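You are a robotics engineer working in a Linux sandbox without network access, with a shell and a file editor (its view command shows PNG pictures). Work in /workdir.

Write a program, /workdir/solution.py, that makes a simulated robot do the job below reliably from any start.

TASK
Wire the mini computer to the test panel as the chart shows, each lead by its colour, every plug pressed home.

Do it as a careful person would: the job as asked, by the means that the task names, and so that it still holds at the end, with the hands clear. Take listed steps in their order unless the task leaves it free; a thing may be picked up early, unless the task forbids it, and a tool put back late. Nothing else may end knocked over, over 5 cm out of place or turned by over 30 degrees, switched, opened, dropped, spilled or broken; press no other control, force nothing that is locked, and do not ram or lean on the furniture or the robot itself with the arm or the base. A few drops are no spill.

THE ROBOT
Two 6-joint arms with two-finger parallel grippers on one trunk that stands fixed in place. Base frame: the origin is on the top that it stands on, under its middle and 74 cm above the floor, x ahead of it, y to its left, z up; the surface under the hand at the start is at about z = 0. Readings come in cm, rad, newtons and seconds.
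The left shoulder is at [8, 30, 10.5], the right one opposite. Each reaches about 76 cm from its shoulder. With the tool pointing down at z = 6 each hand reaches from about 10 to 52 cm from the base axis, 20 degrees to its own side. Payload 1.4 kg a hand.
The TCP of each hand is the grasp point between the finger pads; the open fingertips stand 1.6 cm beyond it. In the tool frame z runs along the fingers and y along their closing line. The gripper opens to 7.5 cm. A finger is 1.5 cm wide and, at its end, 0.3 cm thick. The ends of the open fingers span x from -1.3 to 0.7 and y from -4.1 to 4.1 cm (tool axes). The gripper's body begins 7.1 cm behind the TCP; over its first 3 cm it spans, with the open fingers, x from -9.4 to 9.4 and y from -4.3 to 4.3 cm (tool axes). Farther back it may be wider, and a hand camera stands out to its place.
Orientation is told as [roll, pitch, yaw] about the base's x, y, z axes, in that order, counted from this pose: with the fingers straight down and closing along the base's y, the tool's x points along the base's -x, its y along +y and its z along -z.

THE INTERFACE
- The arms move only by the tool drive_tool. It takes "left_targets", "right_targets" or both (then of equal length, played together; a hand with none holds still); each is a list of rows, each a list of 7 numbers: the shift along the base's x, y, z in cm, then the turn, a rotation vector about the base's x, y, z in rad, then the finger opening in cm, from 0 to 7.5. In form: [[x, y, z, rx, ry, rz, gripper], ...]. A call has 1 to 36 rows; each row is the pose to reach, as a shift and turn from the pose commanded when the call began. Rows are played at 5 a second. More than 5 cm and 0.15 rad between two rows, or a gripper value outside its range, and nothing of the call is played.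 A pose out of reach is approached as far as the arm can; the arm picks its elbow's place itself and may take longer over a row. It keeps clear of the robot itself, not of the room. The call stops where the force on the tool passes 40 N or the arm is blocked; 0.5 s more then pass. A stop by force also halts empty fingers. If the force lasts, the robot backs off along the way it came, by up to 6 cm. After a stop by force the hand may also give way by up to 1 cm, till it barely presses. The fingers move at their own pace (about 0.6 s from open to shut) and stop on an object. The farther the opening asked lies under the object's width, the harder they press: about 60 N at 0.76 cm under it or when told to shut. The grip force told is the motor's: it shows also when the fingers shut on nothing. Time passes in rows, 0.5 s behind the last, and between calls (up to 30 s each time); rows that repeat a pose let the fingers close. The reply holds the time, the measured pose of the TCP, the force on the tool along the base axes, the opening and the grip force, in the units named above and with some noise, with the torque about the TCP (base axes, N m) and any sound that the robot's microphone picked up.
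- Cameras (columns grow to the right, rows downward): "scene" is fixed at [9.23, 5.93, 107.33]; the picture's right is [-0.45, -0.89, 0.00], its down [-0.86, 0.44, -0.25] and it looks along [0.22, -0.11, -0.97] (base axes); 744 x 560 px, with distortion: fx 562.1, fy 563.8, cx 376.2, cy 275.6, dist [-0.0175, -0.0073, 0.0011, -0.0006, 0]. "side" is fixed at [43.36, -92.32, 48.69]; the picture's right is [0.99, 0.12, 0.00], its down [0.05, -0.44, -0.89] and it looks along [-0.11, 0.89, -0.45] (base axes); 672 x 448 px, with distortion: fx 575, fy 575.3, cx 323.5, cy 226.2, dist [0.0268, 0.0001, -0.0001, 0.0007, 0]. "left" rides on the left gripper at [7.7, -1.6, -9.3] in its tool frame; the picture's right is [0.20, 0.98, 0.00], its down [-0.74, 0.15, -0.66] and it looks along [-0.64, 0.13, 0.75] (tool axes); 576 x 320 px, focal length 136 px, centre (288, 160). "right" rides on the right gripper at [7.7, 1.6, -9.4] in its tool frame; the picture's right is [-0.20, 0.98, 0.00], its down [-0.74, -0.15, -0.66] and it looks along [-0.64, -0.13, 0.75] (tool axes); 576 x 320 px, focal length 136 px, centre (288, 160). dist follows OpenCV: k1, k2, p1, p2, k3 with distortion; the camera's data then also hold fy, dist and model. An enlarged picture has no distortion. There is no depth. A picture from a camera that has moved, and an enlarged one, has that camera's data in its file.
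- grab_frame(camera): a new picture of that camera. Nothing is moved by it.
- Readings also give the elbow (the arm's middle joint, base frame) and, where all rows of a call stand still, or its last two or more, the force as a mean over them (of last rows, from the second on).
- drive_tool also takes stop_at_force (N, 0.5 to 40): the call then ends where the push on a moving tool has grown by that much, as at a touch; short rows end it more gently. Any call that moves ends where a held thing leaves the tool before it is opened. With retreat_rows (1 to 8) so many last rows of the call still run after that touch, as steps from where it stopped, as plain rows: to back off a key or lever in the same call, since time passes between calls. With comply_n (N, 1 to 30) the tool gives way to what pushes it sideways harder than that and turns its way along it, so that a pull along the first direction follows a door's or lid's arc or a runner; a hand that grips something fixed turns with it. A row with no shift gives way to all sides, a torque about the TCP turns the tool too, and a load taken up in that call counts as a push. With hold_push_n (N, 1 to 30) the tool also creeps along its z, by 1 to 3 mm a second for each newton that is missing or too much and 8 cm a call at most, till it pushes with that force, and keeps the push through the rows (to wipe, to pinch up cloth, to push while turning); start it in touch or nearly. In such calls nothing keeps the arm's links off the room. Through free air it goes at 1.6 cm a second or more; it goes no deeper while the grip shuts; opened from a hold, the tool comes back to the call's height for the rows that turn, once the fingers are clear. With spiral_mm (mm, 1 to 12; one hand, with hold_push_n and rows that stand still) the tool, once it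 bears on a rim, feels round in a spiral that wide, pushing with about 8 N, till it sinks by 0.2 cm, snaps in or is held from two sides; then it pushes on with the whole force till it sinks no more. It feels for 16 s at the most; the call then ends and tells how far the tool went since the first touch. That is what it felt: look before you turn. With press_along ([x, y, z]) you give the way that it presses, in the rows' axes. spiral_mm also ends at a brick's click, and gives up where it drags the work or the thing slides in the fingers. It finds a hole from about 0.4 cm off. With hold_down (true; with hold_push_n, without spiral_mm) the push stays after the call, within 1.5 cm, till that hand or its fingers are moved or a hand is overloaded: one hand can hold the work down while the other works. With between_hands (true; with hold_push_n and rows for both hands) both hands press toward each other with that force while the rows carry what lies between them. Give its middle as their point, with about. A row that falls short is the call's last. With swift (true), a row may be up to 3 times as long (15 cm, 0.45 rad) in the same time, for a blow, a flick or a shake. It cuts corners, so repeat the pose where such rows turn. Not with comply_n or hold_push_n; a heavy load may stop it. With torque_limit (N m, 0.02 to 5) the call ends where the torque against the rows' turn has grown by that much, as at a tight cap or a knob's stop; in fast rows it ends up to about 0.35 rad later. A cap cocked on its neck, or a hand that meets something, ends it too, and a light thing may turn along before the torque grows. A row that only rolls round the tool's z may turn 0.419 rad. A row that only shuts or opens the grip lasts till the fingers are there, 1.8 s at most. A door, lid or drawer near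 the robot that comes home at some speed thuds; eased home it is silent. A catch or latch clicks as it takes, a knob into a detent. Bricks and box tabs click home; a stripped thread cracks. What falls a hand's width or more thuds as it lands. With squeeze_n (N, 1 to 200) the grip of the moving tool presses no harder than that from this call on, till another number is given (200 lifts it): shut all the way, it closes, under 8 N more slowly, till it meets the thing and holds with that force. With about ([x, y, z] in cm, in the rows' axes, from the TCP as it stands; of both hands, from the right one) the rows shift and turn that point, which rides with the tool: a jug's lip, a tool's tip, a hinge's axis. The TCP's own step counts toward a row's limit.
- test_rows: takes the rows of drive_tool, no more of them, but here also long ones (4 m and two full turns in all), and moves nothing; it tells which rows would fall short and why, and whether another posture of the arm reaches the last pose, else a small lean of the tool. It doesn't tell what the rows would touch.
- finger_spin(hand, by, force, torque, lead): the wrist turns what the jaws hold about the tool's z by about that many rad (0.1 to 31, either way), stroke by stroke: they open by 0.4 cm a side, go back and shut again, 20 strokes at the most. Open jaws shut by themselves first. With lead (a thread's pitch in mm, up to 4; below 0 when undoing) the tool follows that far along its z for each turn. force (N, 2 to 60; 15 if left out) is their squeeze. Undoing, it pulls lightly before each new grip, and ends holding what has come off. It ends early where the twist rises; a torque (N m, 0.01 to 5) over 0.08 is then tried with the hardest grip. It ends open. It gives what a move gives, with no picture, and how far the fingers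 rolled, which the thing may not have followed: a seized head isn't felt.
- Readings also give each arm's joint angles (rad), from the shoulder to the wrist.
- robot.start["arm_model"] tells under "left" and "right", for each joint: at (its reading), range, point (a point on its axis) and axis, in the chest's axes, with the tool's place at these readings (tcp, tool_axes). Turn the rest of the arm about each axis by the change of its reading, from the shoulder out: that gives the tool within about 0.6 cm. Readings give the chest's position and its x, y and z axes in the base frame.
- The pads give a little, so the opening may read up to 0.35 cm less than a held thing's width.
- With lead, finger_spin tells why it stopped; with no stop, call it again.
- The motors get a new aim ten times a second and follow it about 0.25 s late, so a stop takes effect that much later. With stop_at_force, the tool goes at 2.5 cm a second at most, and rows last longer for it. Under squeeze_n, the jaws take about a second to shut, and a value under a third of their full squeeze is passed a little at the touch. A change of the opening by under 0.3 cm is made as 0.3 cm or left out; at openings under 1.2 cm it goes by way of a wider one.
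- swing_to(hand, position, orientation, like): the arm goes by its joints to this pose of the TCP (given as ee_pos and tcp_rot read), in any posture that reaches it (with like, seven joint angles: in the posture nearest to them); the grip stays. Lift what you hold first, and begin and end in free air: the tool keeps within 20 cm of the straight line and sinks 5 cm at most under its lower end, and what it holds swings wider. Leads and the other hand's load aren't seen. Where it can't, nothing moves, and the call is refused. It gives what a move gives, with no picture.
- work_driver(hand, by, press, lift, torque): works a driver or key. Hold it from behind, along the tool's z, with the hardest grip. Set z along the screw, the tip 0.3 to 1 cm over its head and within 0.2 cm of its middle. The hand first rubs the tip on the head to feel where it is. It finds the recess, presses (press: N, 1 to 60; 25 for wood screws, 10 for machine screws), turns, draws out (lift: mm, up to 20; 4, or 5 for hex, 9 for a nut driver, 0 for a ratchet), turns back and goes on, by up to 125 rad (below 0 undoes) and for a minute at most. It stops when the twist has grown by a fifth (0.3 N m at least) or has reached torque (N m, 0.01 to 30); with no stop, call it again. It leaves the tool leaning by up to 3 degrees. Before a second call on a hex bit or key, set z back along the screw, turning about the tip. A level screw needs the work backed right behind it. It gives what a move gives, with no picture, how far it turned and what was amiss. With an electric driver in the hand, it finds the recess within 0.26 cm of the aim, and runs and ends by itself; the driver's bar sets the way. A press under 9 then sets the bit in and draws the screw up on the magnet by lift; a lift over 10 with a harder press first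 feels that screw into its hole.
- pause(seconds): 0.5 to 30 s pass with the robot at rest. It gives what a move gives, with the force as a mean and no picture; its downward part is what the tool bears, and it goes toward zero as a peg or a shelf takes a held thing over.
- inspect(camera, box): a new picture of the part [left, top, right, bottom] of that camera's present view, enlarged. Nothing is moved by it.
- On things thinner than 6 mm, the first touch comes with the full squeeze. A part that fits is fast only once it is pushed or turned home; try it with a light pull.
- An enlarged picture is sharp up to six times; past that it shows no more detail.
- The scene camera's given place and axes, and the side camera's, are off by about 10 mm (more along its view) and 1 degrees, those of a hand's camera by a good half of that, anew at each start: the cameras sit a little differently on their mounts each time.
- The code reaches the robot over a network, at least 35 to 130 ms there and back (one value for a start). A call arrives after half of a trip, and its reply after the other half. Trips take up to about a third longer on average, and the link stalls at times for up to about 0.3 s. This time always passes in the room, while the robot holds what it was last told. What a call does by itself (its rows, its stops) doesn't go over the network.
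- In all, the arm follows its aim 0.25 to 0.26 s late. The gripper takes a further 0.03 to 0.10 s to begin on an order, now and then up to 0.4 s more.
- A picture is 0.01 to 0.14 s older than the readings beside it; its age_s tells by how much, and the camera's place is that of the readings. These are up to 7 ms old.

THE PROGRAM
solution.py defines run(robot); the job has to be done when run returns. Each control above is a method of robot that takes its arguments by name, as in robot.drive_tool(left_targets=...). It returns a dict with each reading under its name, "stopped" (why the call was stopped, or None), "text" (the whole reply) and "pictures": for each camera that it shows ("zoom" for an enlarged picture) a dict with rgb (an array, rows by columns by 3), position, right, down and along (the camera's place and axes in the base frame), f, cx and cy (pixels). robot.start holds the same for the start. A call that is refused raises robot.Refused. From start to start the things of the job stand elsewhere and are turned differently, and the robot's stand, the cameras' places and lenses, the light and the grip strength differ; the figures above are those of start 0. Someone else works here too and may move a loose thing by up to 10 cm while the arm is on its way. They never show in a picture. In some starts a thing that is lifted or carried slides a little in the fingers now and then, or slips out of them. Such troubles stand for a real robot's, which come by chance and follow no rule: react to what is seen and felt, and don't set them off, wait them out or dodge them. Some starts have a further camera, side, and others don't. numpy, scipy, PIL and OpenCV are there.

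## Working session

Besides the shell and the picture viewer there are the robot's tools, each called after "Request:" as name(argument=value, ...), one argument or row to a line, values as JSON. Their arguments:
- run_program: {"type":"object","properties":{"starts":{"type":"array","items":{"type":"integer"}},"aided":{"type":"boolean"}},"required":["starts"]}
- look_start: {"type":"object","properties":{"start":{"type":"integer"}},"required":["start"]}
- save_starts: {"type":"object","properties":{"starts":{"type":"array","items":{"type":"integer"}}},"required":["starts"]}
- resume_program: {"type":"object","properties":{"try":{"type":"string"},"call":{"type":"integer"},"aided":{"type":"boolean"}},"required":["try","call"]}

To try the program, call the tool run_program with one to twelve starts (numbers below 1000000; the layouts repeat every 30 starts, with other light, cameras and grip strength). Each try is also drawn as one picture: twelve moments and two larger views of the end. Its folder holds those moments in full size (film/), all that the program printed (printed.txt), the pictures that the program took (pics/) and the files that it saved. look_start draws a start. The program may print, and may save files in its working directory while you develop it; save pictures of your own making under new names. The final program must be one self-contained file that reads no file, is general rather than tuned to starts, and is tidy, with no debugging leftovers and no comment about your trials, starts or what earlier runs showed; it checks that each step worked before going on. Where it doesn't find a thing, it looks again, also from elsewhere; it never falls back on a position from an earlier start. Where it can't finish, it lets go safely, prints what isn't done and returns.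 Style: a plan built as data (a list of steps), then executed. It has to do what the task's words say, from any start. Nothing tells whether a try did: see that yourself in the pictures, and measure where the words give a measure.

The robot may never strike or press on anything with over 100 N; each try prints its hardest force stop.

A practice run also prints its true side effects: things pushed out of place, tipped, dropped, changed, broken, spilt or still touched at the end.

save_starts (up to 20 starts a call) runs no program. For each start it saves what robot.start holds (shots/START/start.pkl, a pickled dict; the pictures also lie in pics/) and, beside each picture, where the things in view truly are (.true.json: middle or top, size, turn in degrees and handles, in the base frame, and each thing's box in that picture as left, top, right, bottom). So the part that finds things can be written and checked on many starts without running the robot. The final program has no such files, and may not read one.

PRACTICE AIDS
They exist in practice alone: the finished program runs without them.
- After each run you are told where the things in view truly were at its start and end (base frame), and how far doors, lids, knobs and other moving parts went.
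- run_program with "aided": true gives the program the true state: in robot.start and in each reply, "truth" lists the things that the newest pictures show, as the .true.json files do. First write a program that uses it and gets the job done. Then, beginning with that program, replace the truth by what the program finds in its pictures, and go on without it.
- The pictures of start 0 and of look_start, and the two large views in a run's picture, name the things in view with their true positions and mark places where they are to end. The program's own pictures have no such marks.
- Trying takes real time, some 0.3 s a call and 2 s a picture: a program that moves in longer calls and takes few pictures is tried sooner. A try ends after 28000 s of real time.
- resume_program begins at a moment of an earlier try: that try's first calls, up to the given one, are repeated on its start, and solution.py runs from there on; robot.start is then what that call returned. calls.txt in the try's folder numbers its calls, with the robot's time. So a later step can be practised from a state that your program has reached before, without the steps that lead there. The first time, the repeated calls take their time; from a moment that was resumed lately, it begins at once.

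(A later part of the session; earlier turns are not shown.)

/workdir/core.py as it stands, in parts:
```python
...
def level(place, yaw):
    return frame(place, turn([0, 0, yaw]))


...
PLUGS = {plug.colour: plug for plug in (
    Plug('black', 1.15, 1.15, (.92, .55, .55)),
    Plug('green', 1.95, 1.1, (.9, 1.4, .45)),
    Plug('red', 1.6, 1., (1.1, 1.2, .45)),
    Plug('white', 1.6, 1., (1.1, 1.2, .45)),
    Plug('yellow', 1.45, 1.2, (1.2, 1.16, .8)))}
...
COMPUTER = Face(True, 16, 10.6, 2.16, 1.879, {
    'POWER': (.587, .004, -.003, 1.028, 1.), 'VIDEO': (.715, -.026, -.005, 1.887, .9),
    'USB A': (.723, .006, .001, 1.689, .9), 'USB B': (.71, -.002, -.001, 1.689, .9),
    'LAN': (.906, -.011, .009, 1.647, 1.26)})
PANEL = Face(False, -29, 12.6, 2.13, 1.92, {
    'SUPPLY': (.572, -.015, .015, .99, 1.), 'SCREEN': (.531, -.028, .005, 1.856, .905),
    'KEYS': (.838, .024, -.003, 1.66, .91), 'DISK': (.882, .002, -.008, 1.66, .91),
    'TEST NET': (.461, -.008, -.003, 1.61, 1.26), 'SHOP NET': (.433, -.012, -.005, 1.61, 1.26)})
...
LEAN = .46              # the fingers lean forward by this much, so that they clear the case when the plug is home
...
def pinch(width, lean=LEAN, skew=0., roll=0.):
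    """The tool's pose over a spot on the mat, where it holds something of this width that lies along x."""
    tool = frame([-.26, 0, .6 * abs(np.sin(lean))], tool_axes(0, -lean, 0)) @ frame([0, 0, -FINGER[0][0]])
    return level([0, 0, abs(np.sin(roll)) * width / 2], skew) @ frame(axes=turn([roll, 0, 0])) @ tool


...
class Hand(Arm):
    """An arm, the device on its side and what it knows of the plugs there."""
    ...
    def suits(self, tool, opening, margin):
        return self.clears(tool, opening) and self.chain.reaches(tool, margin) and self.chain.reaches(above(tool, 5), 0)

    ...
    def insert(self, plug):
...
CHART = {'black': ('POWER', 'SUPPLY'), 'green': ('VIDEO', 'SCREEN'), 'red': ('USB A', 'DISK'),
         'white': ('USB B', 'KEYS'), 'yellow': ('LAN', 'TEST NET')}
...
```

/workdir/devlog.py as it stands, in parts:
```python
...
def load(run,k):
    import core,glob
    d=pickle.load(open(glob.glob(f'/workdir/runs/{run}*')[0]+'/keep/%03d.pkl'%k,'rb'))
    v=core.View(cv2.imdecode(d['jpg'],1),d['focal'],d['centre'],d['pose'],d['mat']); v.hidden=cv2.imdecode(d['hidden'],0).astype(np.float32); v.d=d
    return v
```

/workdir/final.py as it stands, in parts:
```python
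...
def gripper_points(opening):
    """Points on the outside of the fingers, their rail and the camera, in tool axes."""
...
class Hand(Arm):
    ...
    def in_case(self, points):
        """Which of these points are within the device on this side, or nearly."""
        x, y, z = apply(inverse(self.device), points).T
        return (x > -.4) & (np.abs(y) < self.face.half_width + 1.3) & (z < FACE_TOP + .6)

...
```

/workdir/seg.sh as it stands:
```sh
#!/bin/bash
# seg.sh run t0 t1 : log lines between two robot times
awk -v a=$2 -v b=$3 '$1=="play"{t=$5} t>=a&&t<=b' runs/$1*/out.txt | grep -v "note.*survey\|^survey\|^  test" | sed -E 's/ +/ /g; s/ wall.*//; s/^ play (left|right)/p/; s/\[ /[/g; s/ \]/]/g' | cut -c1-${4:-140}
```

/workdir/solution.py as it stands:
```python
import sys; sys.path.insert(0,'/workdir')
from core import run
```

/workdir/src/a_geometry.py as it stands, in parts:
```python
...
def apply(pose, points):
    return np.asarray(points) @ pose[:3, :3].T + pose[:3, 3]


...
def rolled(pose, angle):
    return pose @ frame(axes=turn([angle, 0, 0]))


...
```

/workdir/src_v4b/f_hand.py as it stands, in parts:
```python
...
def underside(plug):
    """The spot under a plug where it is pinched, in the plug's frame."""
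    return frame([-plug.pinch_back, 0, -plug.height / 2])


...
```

```bash
cd /workdir && cp -r src src_v10 && cat xp.py | head -50; grep -h "^face" runs/051_start116*/out.txt | head -3; grep -h "^face" runs/051_start123*/out.txt | head -2; for r in runs/04[4-9]_* runs/05*; do awk '/^cord/{c=1} /^lying/{c=0} /^grip/{if(c)printf "%.2f\n",$2+.54}' $r/out.txt; done | sort -n | uniq -c | awk '{printf "%s:%s ",$2,$1}'; sed -n 1,99p src/a_geometry.py | grep -n "def \|^[A-Z]"; grep -n "def read" -A12 src/b_view.py;  grep -n "def overhead" -A16 src/b_view.py; grep -n "^FINGER" -A6 src/*.py
```

```text
import sys,pickle; sys.path.insert(0,'/workdir')
from core import *
class Proxy:
    def __init__(s,robot,n):
        s.r=robot; st=pickle.load(open(f'/workdir/shots/{n}/start.pkl','rb'))
        s.start0=st; s.start=st
    def __getattr__(s,k): return getattr(s.r,k)
def setup(robot,n,seated,name='right'):
    begin()
    P=Proxy(robot,n)
    hands=[Hand(P,nm,face,{c:s[e] for c,s in CHART.items()}) for e,(nm,face) in enumerate([('left',COMPUTER),('right',PANEL)])]
    hands[0].other,hands[1].other=hands[::-1]
    r=robot.pause(seconds=.5)
    for h in hands: h.take(r); h.aim=h.pose; h.adrift=True
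    H=hands[name=='right']
    H.go(raised(H.pose,.1))
    H.calibrate(); H.find_device()
    H.other.device=frame([0,-H.side*45,0])@H.device
    if name=='right': H.other.seated=set(CHART)
    H.seated=set(seated)
    return H
def truth(H,colour='yellow'):
    r=H.robot.grab_frame(camera='scene')
    for t in r.get('truth') or []:
        if t['name']==colour+' lead plug' and t['centre'][1]*H.side>0: LOG('TRUTH',t)
def snap(H,words,zoom=4.):
    v=H.look(apply(H.pose,[0,0,1]),zoom); NOTE(words,v,[])
def watch(robot,hands,colours=('yellow',),camera='scene'):
    last=[None]
    def tr():
        r=robot.grab_frame(camera=camera)
        s=' '.join('%s%s y%d t%s'%(t['name'][0],t['centre'],t['yaw'],t.get('tilt')) for t in r.get('truth') or [] if t['name'].endswith('lead plug') and t['name'].split()[0] in colours)
        if s!=last[0]: LOG('TRUTH',s)
        last[0]=s
    for H in hands:
        def play(*a,_p=H.play,**k):
            out=_p(*a,**k); tr(); return out
        H.play=play
    return tr
def roll_path(H,base,hold,way):
    j,m=H.chain.posture(base@hold); out=[]
    if m>.1 or not H.chain.reaches(base@hold,.05): return out
    for r in np.arange(0,1.55,.1):
        tool=base@frame(axes=turn([way*r,0,0]))@hold
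        j,m=H.chain.backward(tool,j)
        if m>.3 or np.linalg.norm((apply(tool,[0,0,-12])-H.chain.points[0])[:2])<15.5: break
        out.append(j)
    return out
def roll_test(H,way,height=9,final=.5):
    plug,hold=H.load
face 21 [35.77 13.9   5.04 -0.05 -0.04  0.01] [35.28 14.52  4.55  0.    0.    0.  ]
face 34 [ 35.05 -30.07   3.83  -0.     0.04   0.01] [ 35.6  -30.09   4.55   0.     0.     0.  ]
face 34 [ 35.05 -29.99   3.57  -0.     0.03   0.02] [ 35.49 -30.06   4.55   0.     0.     0.01]
face 21 [40.8  15.    4.79  0.01 -0.02  0.  ] [40.51 14.89  4.55  0.    0.    0.  ]
face 32 [ 40.47 -30.49   4.12  -0.02  -0.    -0.01] [ 40.46 -30.16   4.55   0.     0.     0.  ]
0.00:8 0.08:5 0.10:1 0.11:1 0.15:2 0.16:3 0.17:14 0.18:16 0.19:8 0.20:20 0.21:16 0.22:22 0.23:8 0.24:3 0.25:4 0.26:12 0.27:2 0.28:3 0.29:5 0.30:1 0.31:2 0.34:1 0.38:1 0.40:2 3:Lengths are in cm and angles in rad; a pose is a 4 x 4 matrix. The arms' readings are too rough for a
18:def turn(vector):
22:def frame(place=(0, 0, 0), axes=None):
30:def inverse(pose):
34:def apply(pose, points):
38:def twist(six):
42:def untwist(pose):
46:def difference(goal, pose):
51:def unit(vectors):
55:def squared_up(columns):
60:def level(place, yaw):
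64:def rolled(pose, angle):
68:def heading(pose):
72:def tool_axes(roll, pitch, yaw):
76:def tool_angles(axes):
80:def camera_pose(picture):
84:def solve(residual, prior, rounds=6):
97:def peak(before, top, after):
22:    def read(self, image, points):
23-        """The values that an image like this view has at these points of the base frame."""
24-        pixels = self.project(apply(inverse(self.pose), points))
25-        return sample(image, pixels.reshape(-1, pixels.shape[-2], 2)).reshape(pixels.shape[:-1])
26-
27-    @functools.cached_property
28-    def shades(self):
29-        """The logarithms of red, green and blue against the mat's, with the light's tint here taken out."""
30-        red, green, blue = np.log((cv2.GaussianBlur(self.rgb, (0, 0), .8) + 3) / self.mat).astype(np.float32).transpose(2, 0, 1)
31-        tints = (red - blue)[::3, ::3][self.hidden[::3, ::3] < .5]
32-        tint = np.clip(np.percentile(np.r_[tints, 0], 30), -.1, .15) / 2
33-        return red - tint, green, blue + tint
34-
45:    def overhead(self, low, high, z, cell):
46-        """The same sight as a camera at this place would have that looks straight down on x, y = low..high."""
47-        place = self.pose[:3, 3]
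48-        axes = np.diag([1., -1, -1])
49-        size = np.ceil((np.array(high) - low) / cell).astype(int)
50-        top = View(np.zeros((size[1], size[0], 3)), (place[2] - z) / cell,
51-                   [(place[0] - low[0]) / cell, (high[1] - place[1]) / cell], frame(place, axes), self.mat)
52-        homography = self.matrix @ self.pose[:3, :3].T @ axes @ np.linalg.inv(top.matrix)
53-        top.rgb, top.hidden = self.warp(homography, tuple(size))
54-        columns, rows = np.meshgrid(np.arange(size[0]), np.arange(size[1]))
55-        top.hidden[homography[2, 0] * columns + homography[2, 1] * rows + homography[2, 2] <= 0] = 1
56-        return top
57-
58-    def hide(self, parts, margin):
59-        mask = np.zeros((self.height, self.width), np.uint8)
60-        for points in parts:
61-            cv2.fillConvexPoly(mask, np.round(hull(self, points)[1]).astype(np.int32), 1)
src/b_view.py:137:FINGER = [(1.6, -.61, .6, -.01, .29), (-1.06, -2.94, .59, .07, .77), (-3.7, -5.29, .61, .26, 1.86),
src/b_view.py-138-          (-5.3, -8., .65, .25, 2.5)]
src/b_view.py-139-PALM = np.array([[x, y, z] for x in (-9.4, 1.) for y in (-6.5, 6.5) for z in (-5.2, -9.)])
src/b_view.py-140-HEEL = np.array([.6, 0, 1.6])
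src/b_view.py-141-
src/b_view.py-142-
src/b_view.py-143-def finger_parts(gap):awk: fatal: cannot open file `runs/044_start100/out.txt' for reading: No such file or directory
awk: fatal: cannot open file `runs/044_start101/out.txt' for reading: No such file or directory
```

```bash
cd /workdir && cat > t32.py <<'E'
import sys,pickle; sys.path.insert(0,'/workdir')
from core import *
class R:
    def __init__(s,n): s.start=pickle.load(open(f'/workdir/shots/{n}/start.pkl','rb'))
def hands(dx):
    P=R(116)
    H=[Hand(P,nm,face,{c:s[e] for c,s in CHART.items()}) for e,(nm,face) in enumerate([('left',COMPUTER),('right',PANEL)])]
    H[0].other,H[1].other=H[::-1]
    H[0].device=level([dx,14.8,4.55],0); H[1].device=level([dx,-30.1,4.55],0)
    for h in H: h.seated={'black','green','white','red'}
    return H
if __name__=='__main__':
  for dx in (35.5,40.5):
    for H in hands(dx)[::-1]:
        plug=PLUGS['yellow']
        print('device',dx,H.name,': per bed, yaws .35 .85 1.35; digit = body lean .46 rolled: 1 wind(-side .5) 2 (+side .5) 3 both, 0 only level, . none')
        for back in (6.5,8,11,14,17):
            row=''
            for y in range(12,45,4):
                for yaw in (.35,.85,1.35):
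                    bed=level([dx-back,H.side*y,.6],H.side*yaw)@plug.underside
                    if not H.suits(bed@pinch(1.45),3,.1): row+='.'; continue
                    row+=str(sum(k*H.suits(bed@pinch(1.45,LEAN,0,s*H.side*.5),3,.05) for k,s in ((1,-1),(2,1))))
                row+=' '
            print('%4.1f'%(dx-back),row)
E
python3 t32.py; python3 -c "
import pickle;s=pickle.load(open('/workdir/shots/116/start.pkl','rb'));print(s['arm_model']['right']['range'])"
```

```text
device 35.5 right : per bed, yaws .35 .85 1.35; digit = body lean .46 rolled: 1 wind(-side .5) 2 (+side .5) 3 both, 0 only level, . none
29.0 31. 31. 21. 0.. ... ... ... 10. 211 
27.5 31. 21. 20. .0. .0. .0. ... .0. 230 
24.5 30. 21. 20. .2. ..0 ..0 ..0 ..0 ..2 
21.5 2.. 20. .0. ... ..2 ... ... ... ... 
18.5 0.. 2.. .0. ... ... ... ... ... ... 
device 35.5 left : per bed, yaws .35 .85 1.35; digit = body lean .46 rolled: 1 wind(-side .5) 2 (+side .5) 3 both, 0 only level, . none
29.0 3.. 1.. 0.. 0.. .0. .00 .20 220 ..2 
27.5 31. 01. 00. .0. .0. .20 ..2 .22 ..2 
24.5 30. 21. 20. .2. ..0 ..0 ..2 ..2 ..2 
21.5 2.. 20. .0. ... ..2 ... ... ... ... 
18.5 0.. 2.. .0. ... ... ... ... ... ... 
device 40.5 right : per bed, yaws .35 .85 1.35; digit = body lean .46 rolled: 1 wind(-side .5) 2 (+side .5) 3 both, 0 only level, . none
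34.0 31. 31. 31. 1.. 1.. 1.. 1.. 11. 211 
32.5 31. 31. 31. 31. 11. 10. 11. 11. 231 
29.5 31. 31. 21. 220 .21 .20 .20 320 233 
26.5 31. 21. 20. .20 .20 ..2 ..2 ..2 232 
23.5 20. 21. .0. .2. ..0 ..2 ... ... ..2 
device 40.5 left : per bed, yaws .35 .85 1.35; digit = body lean .46 rolled: 1 wind(-side .5) 2 (+side .5) 3 both, 0 only level, . none
34.0 3.. 1.. 1.. 1.. 11. 311 231 221 ..2 
32.5 31. 11. 11. 11. 11. 321 233 223 ..2 
29.5 31. 31. 21. 220 .21 .20 .22 222 ..2 
26.5 31. 21. 20. .20 .20 ..2 ..2 ..2 ..2 
23.5 20. 21. .0. .2. ..0 ..2 ... ... ..2 
[[-2.58309, 3.01942], [-1.53589, 2.05949], [0.0, 0.0], [0.03491, 3.05433], [-1.53589, 1.53589], [0.03491, 3.10669], [-2.05949, 2.05949]]
```

```bash
cd /workdir && sed -n 50,140p xp.py | cut -c1-170; grep -l "TRUTH" runs/*/out.txt | xargs -n1 dirname | xargs -n1 basename | tr '\n' ' '
```

```text
    plug,hold=H.load
    here=H.pose@inverse(hold)
    bases=[level([H.device[0,3]-b,here[1,3]+dy,height],H.side*h) for b in (7,9,11) for dy in (0,-4,4,-8,8) for h in (-.4,0,.4,.8,1.2)]
    base=max(bases,key=lambda b: len(roll_path(H,b,hold,way))-.1*np.linalg.norm((b-here)[:2,3]))
    js=roll_path(H,base,hold,way)
    LOG('TEST',way,len(js),base[:3,3],heading(base))
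    H.withdraw(); H.go(base@hold)
    H.play(js+js[-1:]*3); snap(H,'far',2.)
    k=int(final*10)
    H.play(js[k:][::-1])
    tool=frame([0,0,.6+.9-height])@base@frame(axes=turn([way*final,0,0]))@hold
    j,m=H.chain.backward(tool,js[k]); LOG('TEST down',m)
    H.play([j,j],2.); H.let_go(1.6)
    j,m=H.chain.backward(above(tool,5),j); H.play([j]); H.rise(); snap(H,'after',3.)
def roll_series(H,ways):
    plug=PLUGS['yellow']
    for way in ways:
        try:
            H.survey(['yellow'],1)
            spot=H.locate(plug)[0]@plug.underside
            grasps=[pinch(plug.width,l,s) for l in (.46,.3,.1) for s in (0,.15,-.15)]
            g=H.choose(spot,plug.width,grasps)
            if g is None: H.shift(plug); continue
            spot=H.seize(plug,spot,False,g,grasps)
            LOG('TEST gap',H.gap,'FLAT' if H.gap>1.25 else 'SIDE')
            if way: roll_test(H,way)
        except Setback as s:
            LOG('SETBACK',s); H.recover()
        truth(H)
032_start62 033_start62 035_start62 036_start62 038_start62 039_start62 040_start62 041_start62 042_start62 043_start62 045_start62 
```

View /workdir/runs/051_start116/film.png

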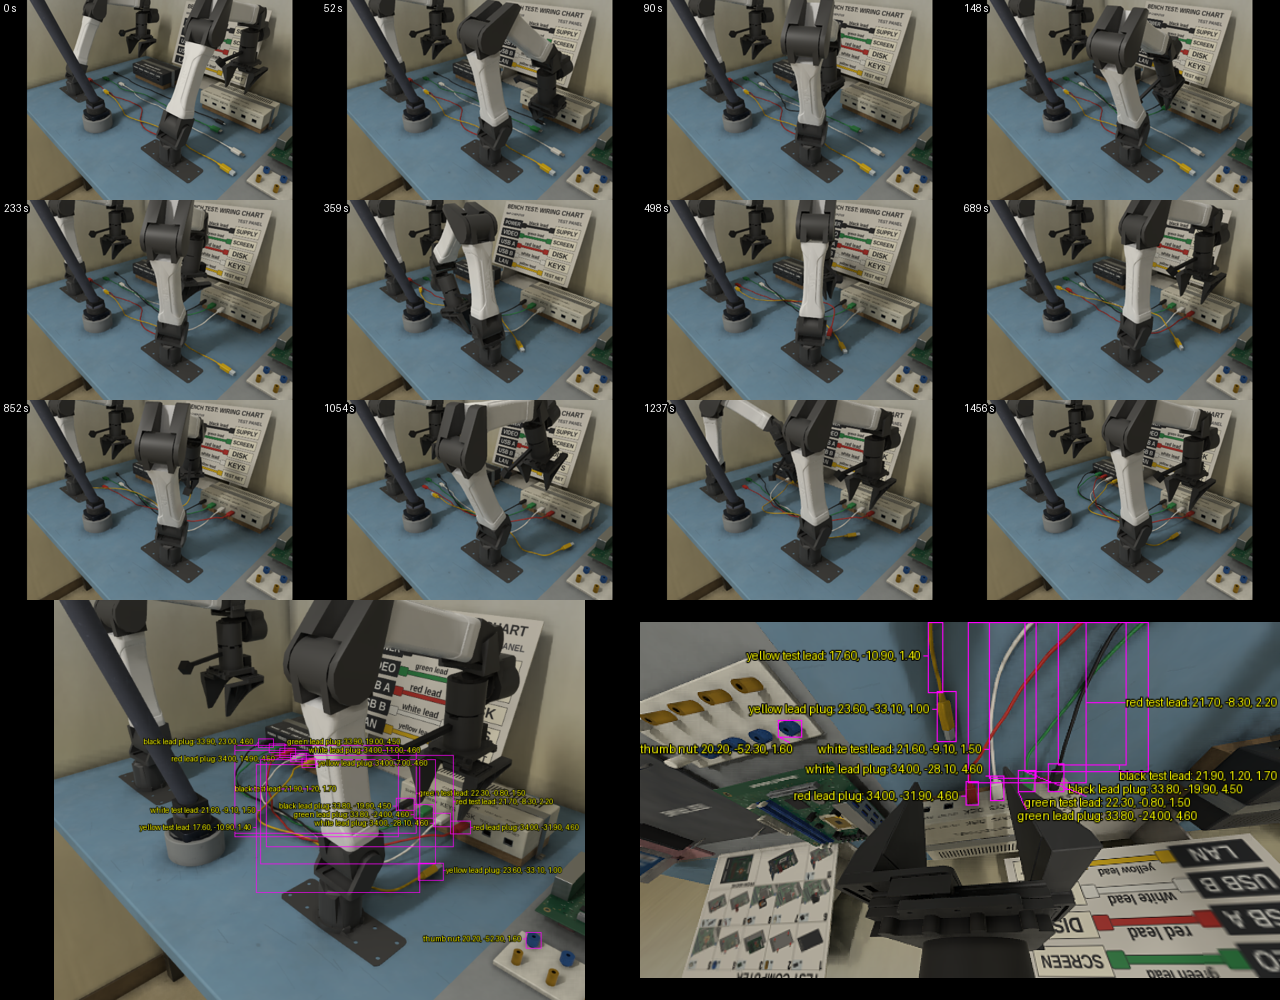

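```bash
cd /workdir && for r in 038 039 040 041 042 043; do echo "== $r"; tail -n +2 runs/${r}_start62/solution.py | grep -v "^from\|^import" | head -40 | cut -c1-150 | tail -22 | head -0; grep -E "^(TEST|TRUTH|SETBACK|ONSIDE|neck|sweep|DONE)" runs/${r}_start62/out.txt | sed -E "s/.*'centre': (\[[^]]*\]).*'yaw': ([-0-9.]+)(.*'tilt': ([-0-9.]+))?.*/T\1 y\2 t\4/; s/ +/ /g" | cut -c1-60 | head -40 | tr '\n' '|'; echo; done
```

```text
== 038
T[26.0, -38.9, 0.7] y-175.0 t90|TEST spin 1.15|T[27.4, -37.7, 1.7] y86.0 t64|TEST pitch 1.15|T[26.0, -37.2, 1.3] y8.0 t70|TEST spin 1.34|T[27.7, -38.1, 1.2] y18.0 t77|SETBACK the lead is not where it was|T[27.7, -38.1, 1.2] y18.0 t77|
== 039
T[25.9, -37.1, 1.2] y8.0 t71|SETBACK the lead is not where it was|T[25.9, -37.1, 1.2] y8.0 t71|SETBACK the lead is not where it was|T[28.7, -39.7, 1.2] y-3.0 t71|SETBACK the fingers did not close on the lead alone|T[25.3, -38.6, 1.6] y36.0 t66|T[25.3, -38.6, 1.6] y36.0 t66|
== 040
T[25.9, -37.1, 1.2] y8.0 t71|DONE yellow snap|T[39.0, -36.0, 4.5] y90.0 t92|
== 041
TEST gap 1.12 SIDE|TEST 1 16 [ 29.56 -41.14 9. ] -0.8|TEST down 0.0|T[28.8, -39.9, 0.7] y-154.0 t90|TEST gap 1.15 SIDE|TEST 1 16 [ 29.56 -41.98 9. ] -0.8|TEST down 0.0|T[28.8, -40.5, 0.7] y-154.0 t90|TEST gap 1.15 SIDE|TEST 1 16 [ 29.56 -43.45 9. ] -0.8|TEST down 0.0|T[28.3, -41.3, 0.7] y-158.0 t90|TEST gap 1.15 SIDE|TEST 1 16 [ 29.56 -43.45 9. ] -0.8|TEST down 0.0|T[28.8, -41.9, 0.7] y-152.0 t90|TEST gap 1.15 SIDE|TEST -1 16 [ 31.56 -43.92 9. ] 0.0|TEST down 0.0|T[30.2, -44.2, 0.9] y-119.0 t90|TEST gap 1.15 SIDE|TEST -1 16 [ 31.56 -46. 9. ] 0.0|TEST down 0.0|T[30.3, -45.3, 0.9] y-115.0 t90|SETBACK the fingers did not close on the lead alone|T[30.3, -45.3, 0.9] y-115.0 t90|SETBACK the fingers did not close on the lead alone|T[30.3, -45.3,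 0.9] y-115.0 t90|TEST gap 1.12 SIDE|T[30.4, -45.3, 0.8] y5.0 t93|
== 042
T[26.0, -38.9, 0.7] y-175.0 t90|ONSIDE|TEST pick False 2.44|T[30.8, -39.5, 1.2] y132.0 t76|ONSIDE|neck 0.2|sweep 16 [ 36.57 -41.87 9. -0. -0. 0.4 ]|TEST pick False 1.46|T[30.8, -36.8, 1.1] y-107.0 t78|SETBACK the fingers did not close on the lead alone|T[30.3, -37.1, 0.9] y-101.0 t90|TEST pick False 7.45|T[25.5, -44.0, 0.9] y-140.0 t90|SETBACK the fingers did not close on the lead alone|T[25.5, -43.9, 0.9] y-140.0 t90|
== 043
T[26.0, -38.9, 0.7] y-175.0 t90|ONSIDE|TEST pick False 2.44|T[30.5, -39.7, 1.0] y144.0 t81|ONSIDE|TEST pick False 2.44|T[29.8, -38.0, 0.7] y-126.0 t90|ONSIDE|TEST pick False 2.44|T[23.9, -41.3, 0.7] y174.0 t90|ONSIDE|TEST pick False 2.44|T[32.7, -43.0, 0.7] y-131.0 t90|ONSIDE|neck 0.17|sweep 16 [ 36.57 -44.97 9. -0. -0. -0. ]|TEST pick False 1.46|T[32.6, -36.6, 0.8] y-117.0 t84|
```

```bash
cd /workdir && cat > t33.py <<'E'
from t32 import *
for dx in (35.5,):
    for H in hands(dx)[::-1]:
      plug=PLUGS['yellow']
      for r,z in ((.8,.6),(1.05,1.5)):
        print('device',dx,H.name,'roll',r,': yaws 0 .35 .85 1.35; 1 = -side, 2 = +side')
        for back in (0,3,6.5,9,12,15):
            row=''
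            for y in range(8,45,4):
                for yaw in (0,.35,.85,1.35):
                    bed=level([dx-back,H.side*y,.6+z],H.side*yaw)
                    if H.in_case(apply(bed,[[1.2,0,0],[-4,0,0]])).any(): row+='#'; continue
                    hold=plug.underside@pinch(1.45)
                    row+=str(sum(k*H.suits(rolled(bed,s*H.side*r)@hold,3,.05) for k,s in ((1,-1),(2,1)))).replace('0','.')
                row+=' '
            print('%4.1f'%(dx-back),row)
        print('lowest',apply(rolled(bed,r)@hold,gripper_points(3))[:,2].min())
print(H.chain.points, H.chain.axes)
E
python3 t33.py; sed -n 60,67p src/a_geometry.py; grep -n "689\.\|68[5-9]\.[0-9] s" runs/051_start116*/calls.txt | head
```

```text
device 35.5 right roll 0.8 : yaws 0 .35 .85 1.35; 1 = -side, 2 = +side
35.5 .11. 2.1. 2### #### #### #### #### #### #### #... 
32.5 .11. ..1. 2.1. .... .... .... .... 1... .... .... 
29.0 111. ..1. 2... 2... 2... 1... 1... 11.. .... .... 
26.5 11.. .... 2... 2... 22.. 2... 1... 1... .... .2.. 
23.5 .... .... 2... 2... 22.. .2.. .... 1... ..2. ..22 
20.5 .... .... .... 2... 22.. .2.. ..2. 1.2. ...2 ...2 
lowest -0.5020914283184452
device 35.5 right roll 1.05 : yaws 0 .35 .85 1.35; 1 = -side, 2 = +side
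35.5 ..1. ..1. .### #### #### #### #### #### #### #... 
32.5 ..1. .... .... .... .... .... .... 1... .... .... 
29.0 ..1. .... .... .... 2... 1... 1... 11.. .... .... 
26.5 .... .... .... .... 2... 2... 1... 11.. .... .... 
23.5 .... .... .... .... .... .... .... .... ..2. ..2. 
20.5 .... .... .... .... .... .... .... .... ..2. ..2. 
lowest 0.24876979745167338
device 35.5 left roll 0.8 : yaws 0 .35 .85 1.35; 1 = -side, 2 = +side
35.5 #### #### #### #### #### .1.. ..11 ...1 2221 222. 
32.5 ..1. .... .... .... .... .1.. .... ..2. 222. 222. 
29.0 .11. ..1. 2... .... .... .... .... ..2. .22. .22. 
26.5 11.. .... 2... 2... 2... 2... .... .22. ..2. .22. 
23.5 .... .... 2... 2... 22.. .2.. ..2. ..2. ..2. ..22 
20.5 .... .... .... 2... 22.. .2.. ..2. ..2. ...2 ...2 
lowest -0.5020914283184452
device 35.5 left roll 1.05 : yaws 0 .35 .85 1.35; 1 = -side, 2 = +side
35.5 #### #### #### #### #### .... .... .... 22.. 22.. 
32.5 ..1. .... .... .... .... .... .... .... 22.. 22.. 
29.0 ..1. .... .... .... .... .... .... .... .2.. .22. 
26.5 .... .... .... .... 2... 2... .... .2.. .2.. .22. 
23.5 .... .... .... .... .... .... .... .... ..2. ..2. 
20.5 .... .... .... .... .... .... .... .... ..2. ..2. 
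lowest 0.24876979745167338
[[ 5.99 30.    6.41]
 [ 7.99 29.98 10.5 ]
 [19.25 29.87 34.38]
 [44.45 29.61 35.53]
 [48.33 29.58 28.1 ]
 [44.35 29.59 24.6 ]] [[ 0.    0.   -1.  ]
 [ 0.01  1.    0.  ]
 [ 0.01  1.    0.  ]
 [ 0.01  1.    0.  ]
 [ 1.   -0.01 -0.01]
 [ 0.01  0.01  1.  ]]
def level(place, yaw):
    return frame(place, turn([0, 0, yaw]))


def rolled(pose, angle):
    return pose @ frame(axes=turn([angle, 0, 0]))


421:421 685.7 s drive_tool
422:422 689.3 s drive_tool
423:423 689.4 s inspect
```

```bash
cd /workdir && ./seg.sh 051_start116 1030 1052 200 | tail -14; grep -h "^sweep" runs/04[5-9]*/out.txt runs/05*/out.txt | tr -s ' ' | tr '\n' '|'; python3 - <<'E'
import json,glob
for n in (116,113):
    for f in glob.glob(f'/workdir/shots/{n}/**/*scene*.true.json',recursive=True):
        d=json.load(open(f)); d=d if isinstance(d,list) else d.get('things',d)
        for t in d:
            if 'lead' not in t['name']: print(n,{k:v for k,v in t.items() if k!='box'})
E
```

```text
p 4 t 1035.2 at [28.14 -40.45 1.38] err [0.31 0.02 -0.01 -0.39 -0.54 0.1] F [0.3, -0.3, -0.5] gap 2.44
p 11 t 1038.0 at [25.67 -40.24 1.89] err [0.37 -0.46 0.31 -1.75 -0.43 -1.46] F [-3.1, 0.7, 5.6] gap 2.42
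p 12 t 1040.9 at [25.65 -40.11 1.95] err [0.55 -0.41 0.27 -1.35 -1.08 -0.55] F [-1.6, 0.1, 1.7] gap 2.44
p 4 t 1042.5 at [25.65 -40.12 1.95] err [0.55 -0.42 0.27 -1.35 -1.08 -0.55] F [-0.3, -0.4, 1.0] gap 0.13
neck 0.13
sweep 15 [29.6 -44.42 9. -0. -0. -0.4]
p 5 t 1044.4 at [24.55 -41.75 6.62] err [0.25 0.19 -0.57 0. 0.52 -0.73] F [1.1, 1.1, -2.0] gap 0.1
p 33 t 1048.7 at [25.67 -41.53 10.84] err [1.31 0.63 1.06 -69.74 27.32 -2.86] F [-1.2, 1.5, -0.9] gap 0.05
STOP stopped in row 19 (right hand): the arm was blocked (forearm on something outside); the commanded pose is now the measured one
SETBACK stopped in row 19 (right hand): the arm was blocked (forearm on something outside); the commanded pose is now the measured one
p 4 t 1050.3 at [25.64 -41.56 10.96] err [-0.03 -0.03 0.12 0.18 1.7 0.3] F [0.2, 0.6, -1.0] gap 1.35
STEP right plug the yellow lead into TEST NET 1050.3
STEP right look at the loose plugs 1050.3
STEP right check the plugs 1050.3
sweep 16 [ 36.55 -41.97 9. -0. -0. 0.4 ]|sweep 16 [ 36.55 -29.71 9. -0. -0. 0.4 ]|sweep 16 [ 36.55 -44.38 9. -0. -0. -0. ]|sweep 16 [ 36.6 -32.57 9. -0. -0. 0.4 ]|sweep 16 [ 36.6 -35.93 9. -0. -0. 0.4 ]|sweep 16 [ 36.49 -28.44 9. -0. -0. 0.4 ]|sweep 16 [ 36.49 -19.12 9. 0. 0. 0.8 ]|sweep 16 [ 31.6 -14.64 9. -0. -0. 0.8 ]|sweep 15 [ 29.6 -44.42 9. -0. -0. -0.4 ]|sweep 16 [31.28 16.21 9. 0. -0. -0.8 ]|116 {'name': 'wiring chart', 'centre': [56.5, -7.0, 17.9], 'size': [42.0, 13.0, 35.9], 'yaw': -90.0, 'tilt': 0, 'foot_top_z': [0.0, 35.9]}
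113 {'name': 'thumb nut', 'centre': [25.2, -52.3, 1.6], 'size': [1.6, 1.6, 1.5], 'yaw': 180.0, 'tilt': 0, 'foot_top_z': [0.8, 2.3]}
```

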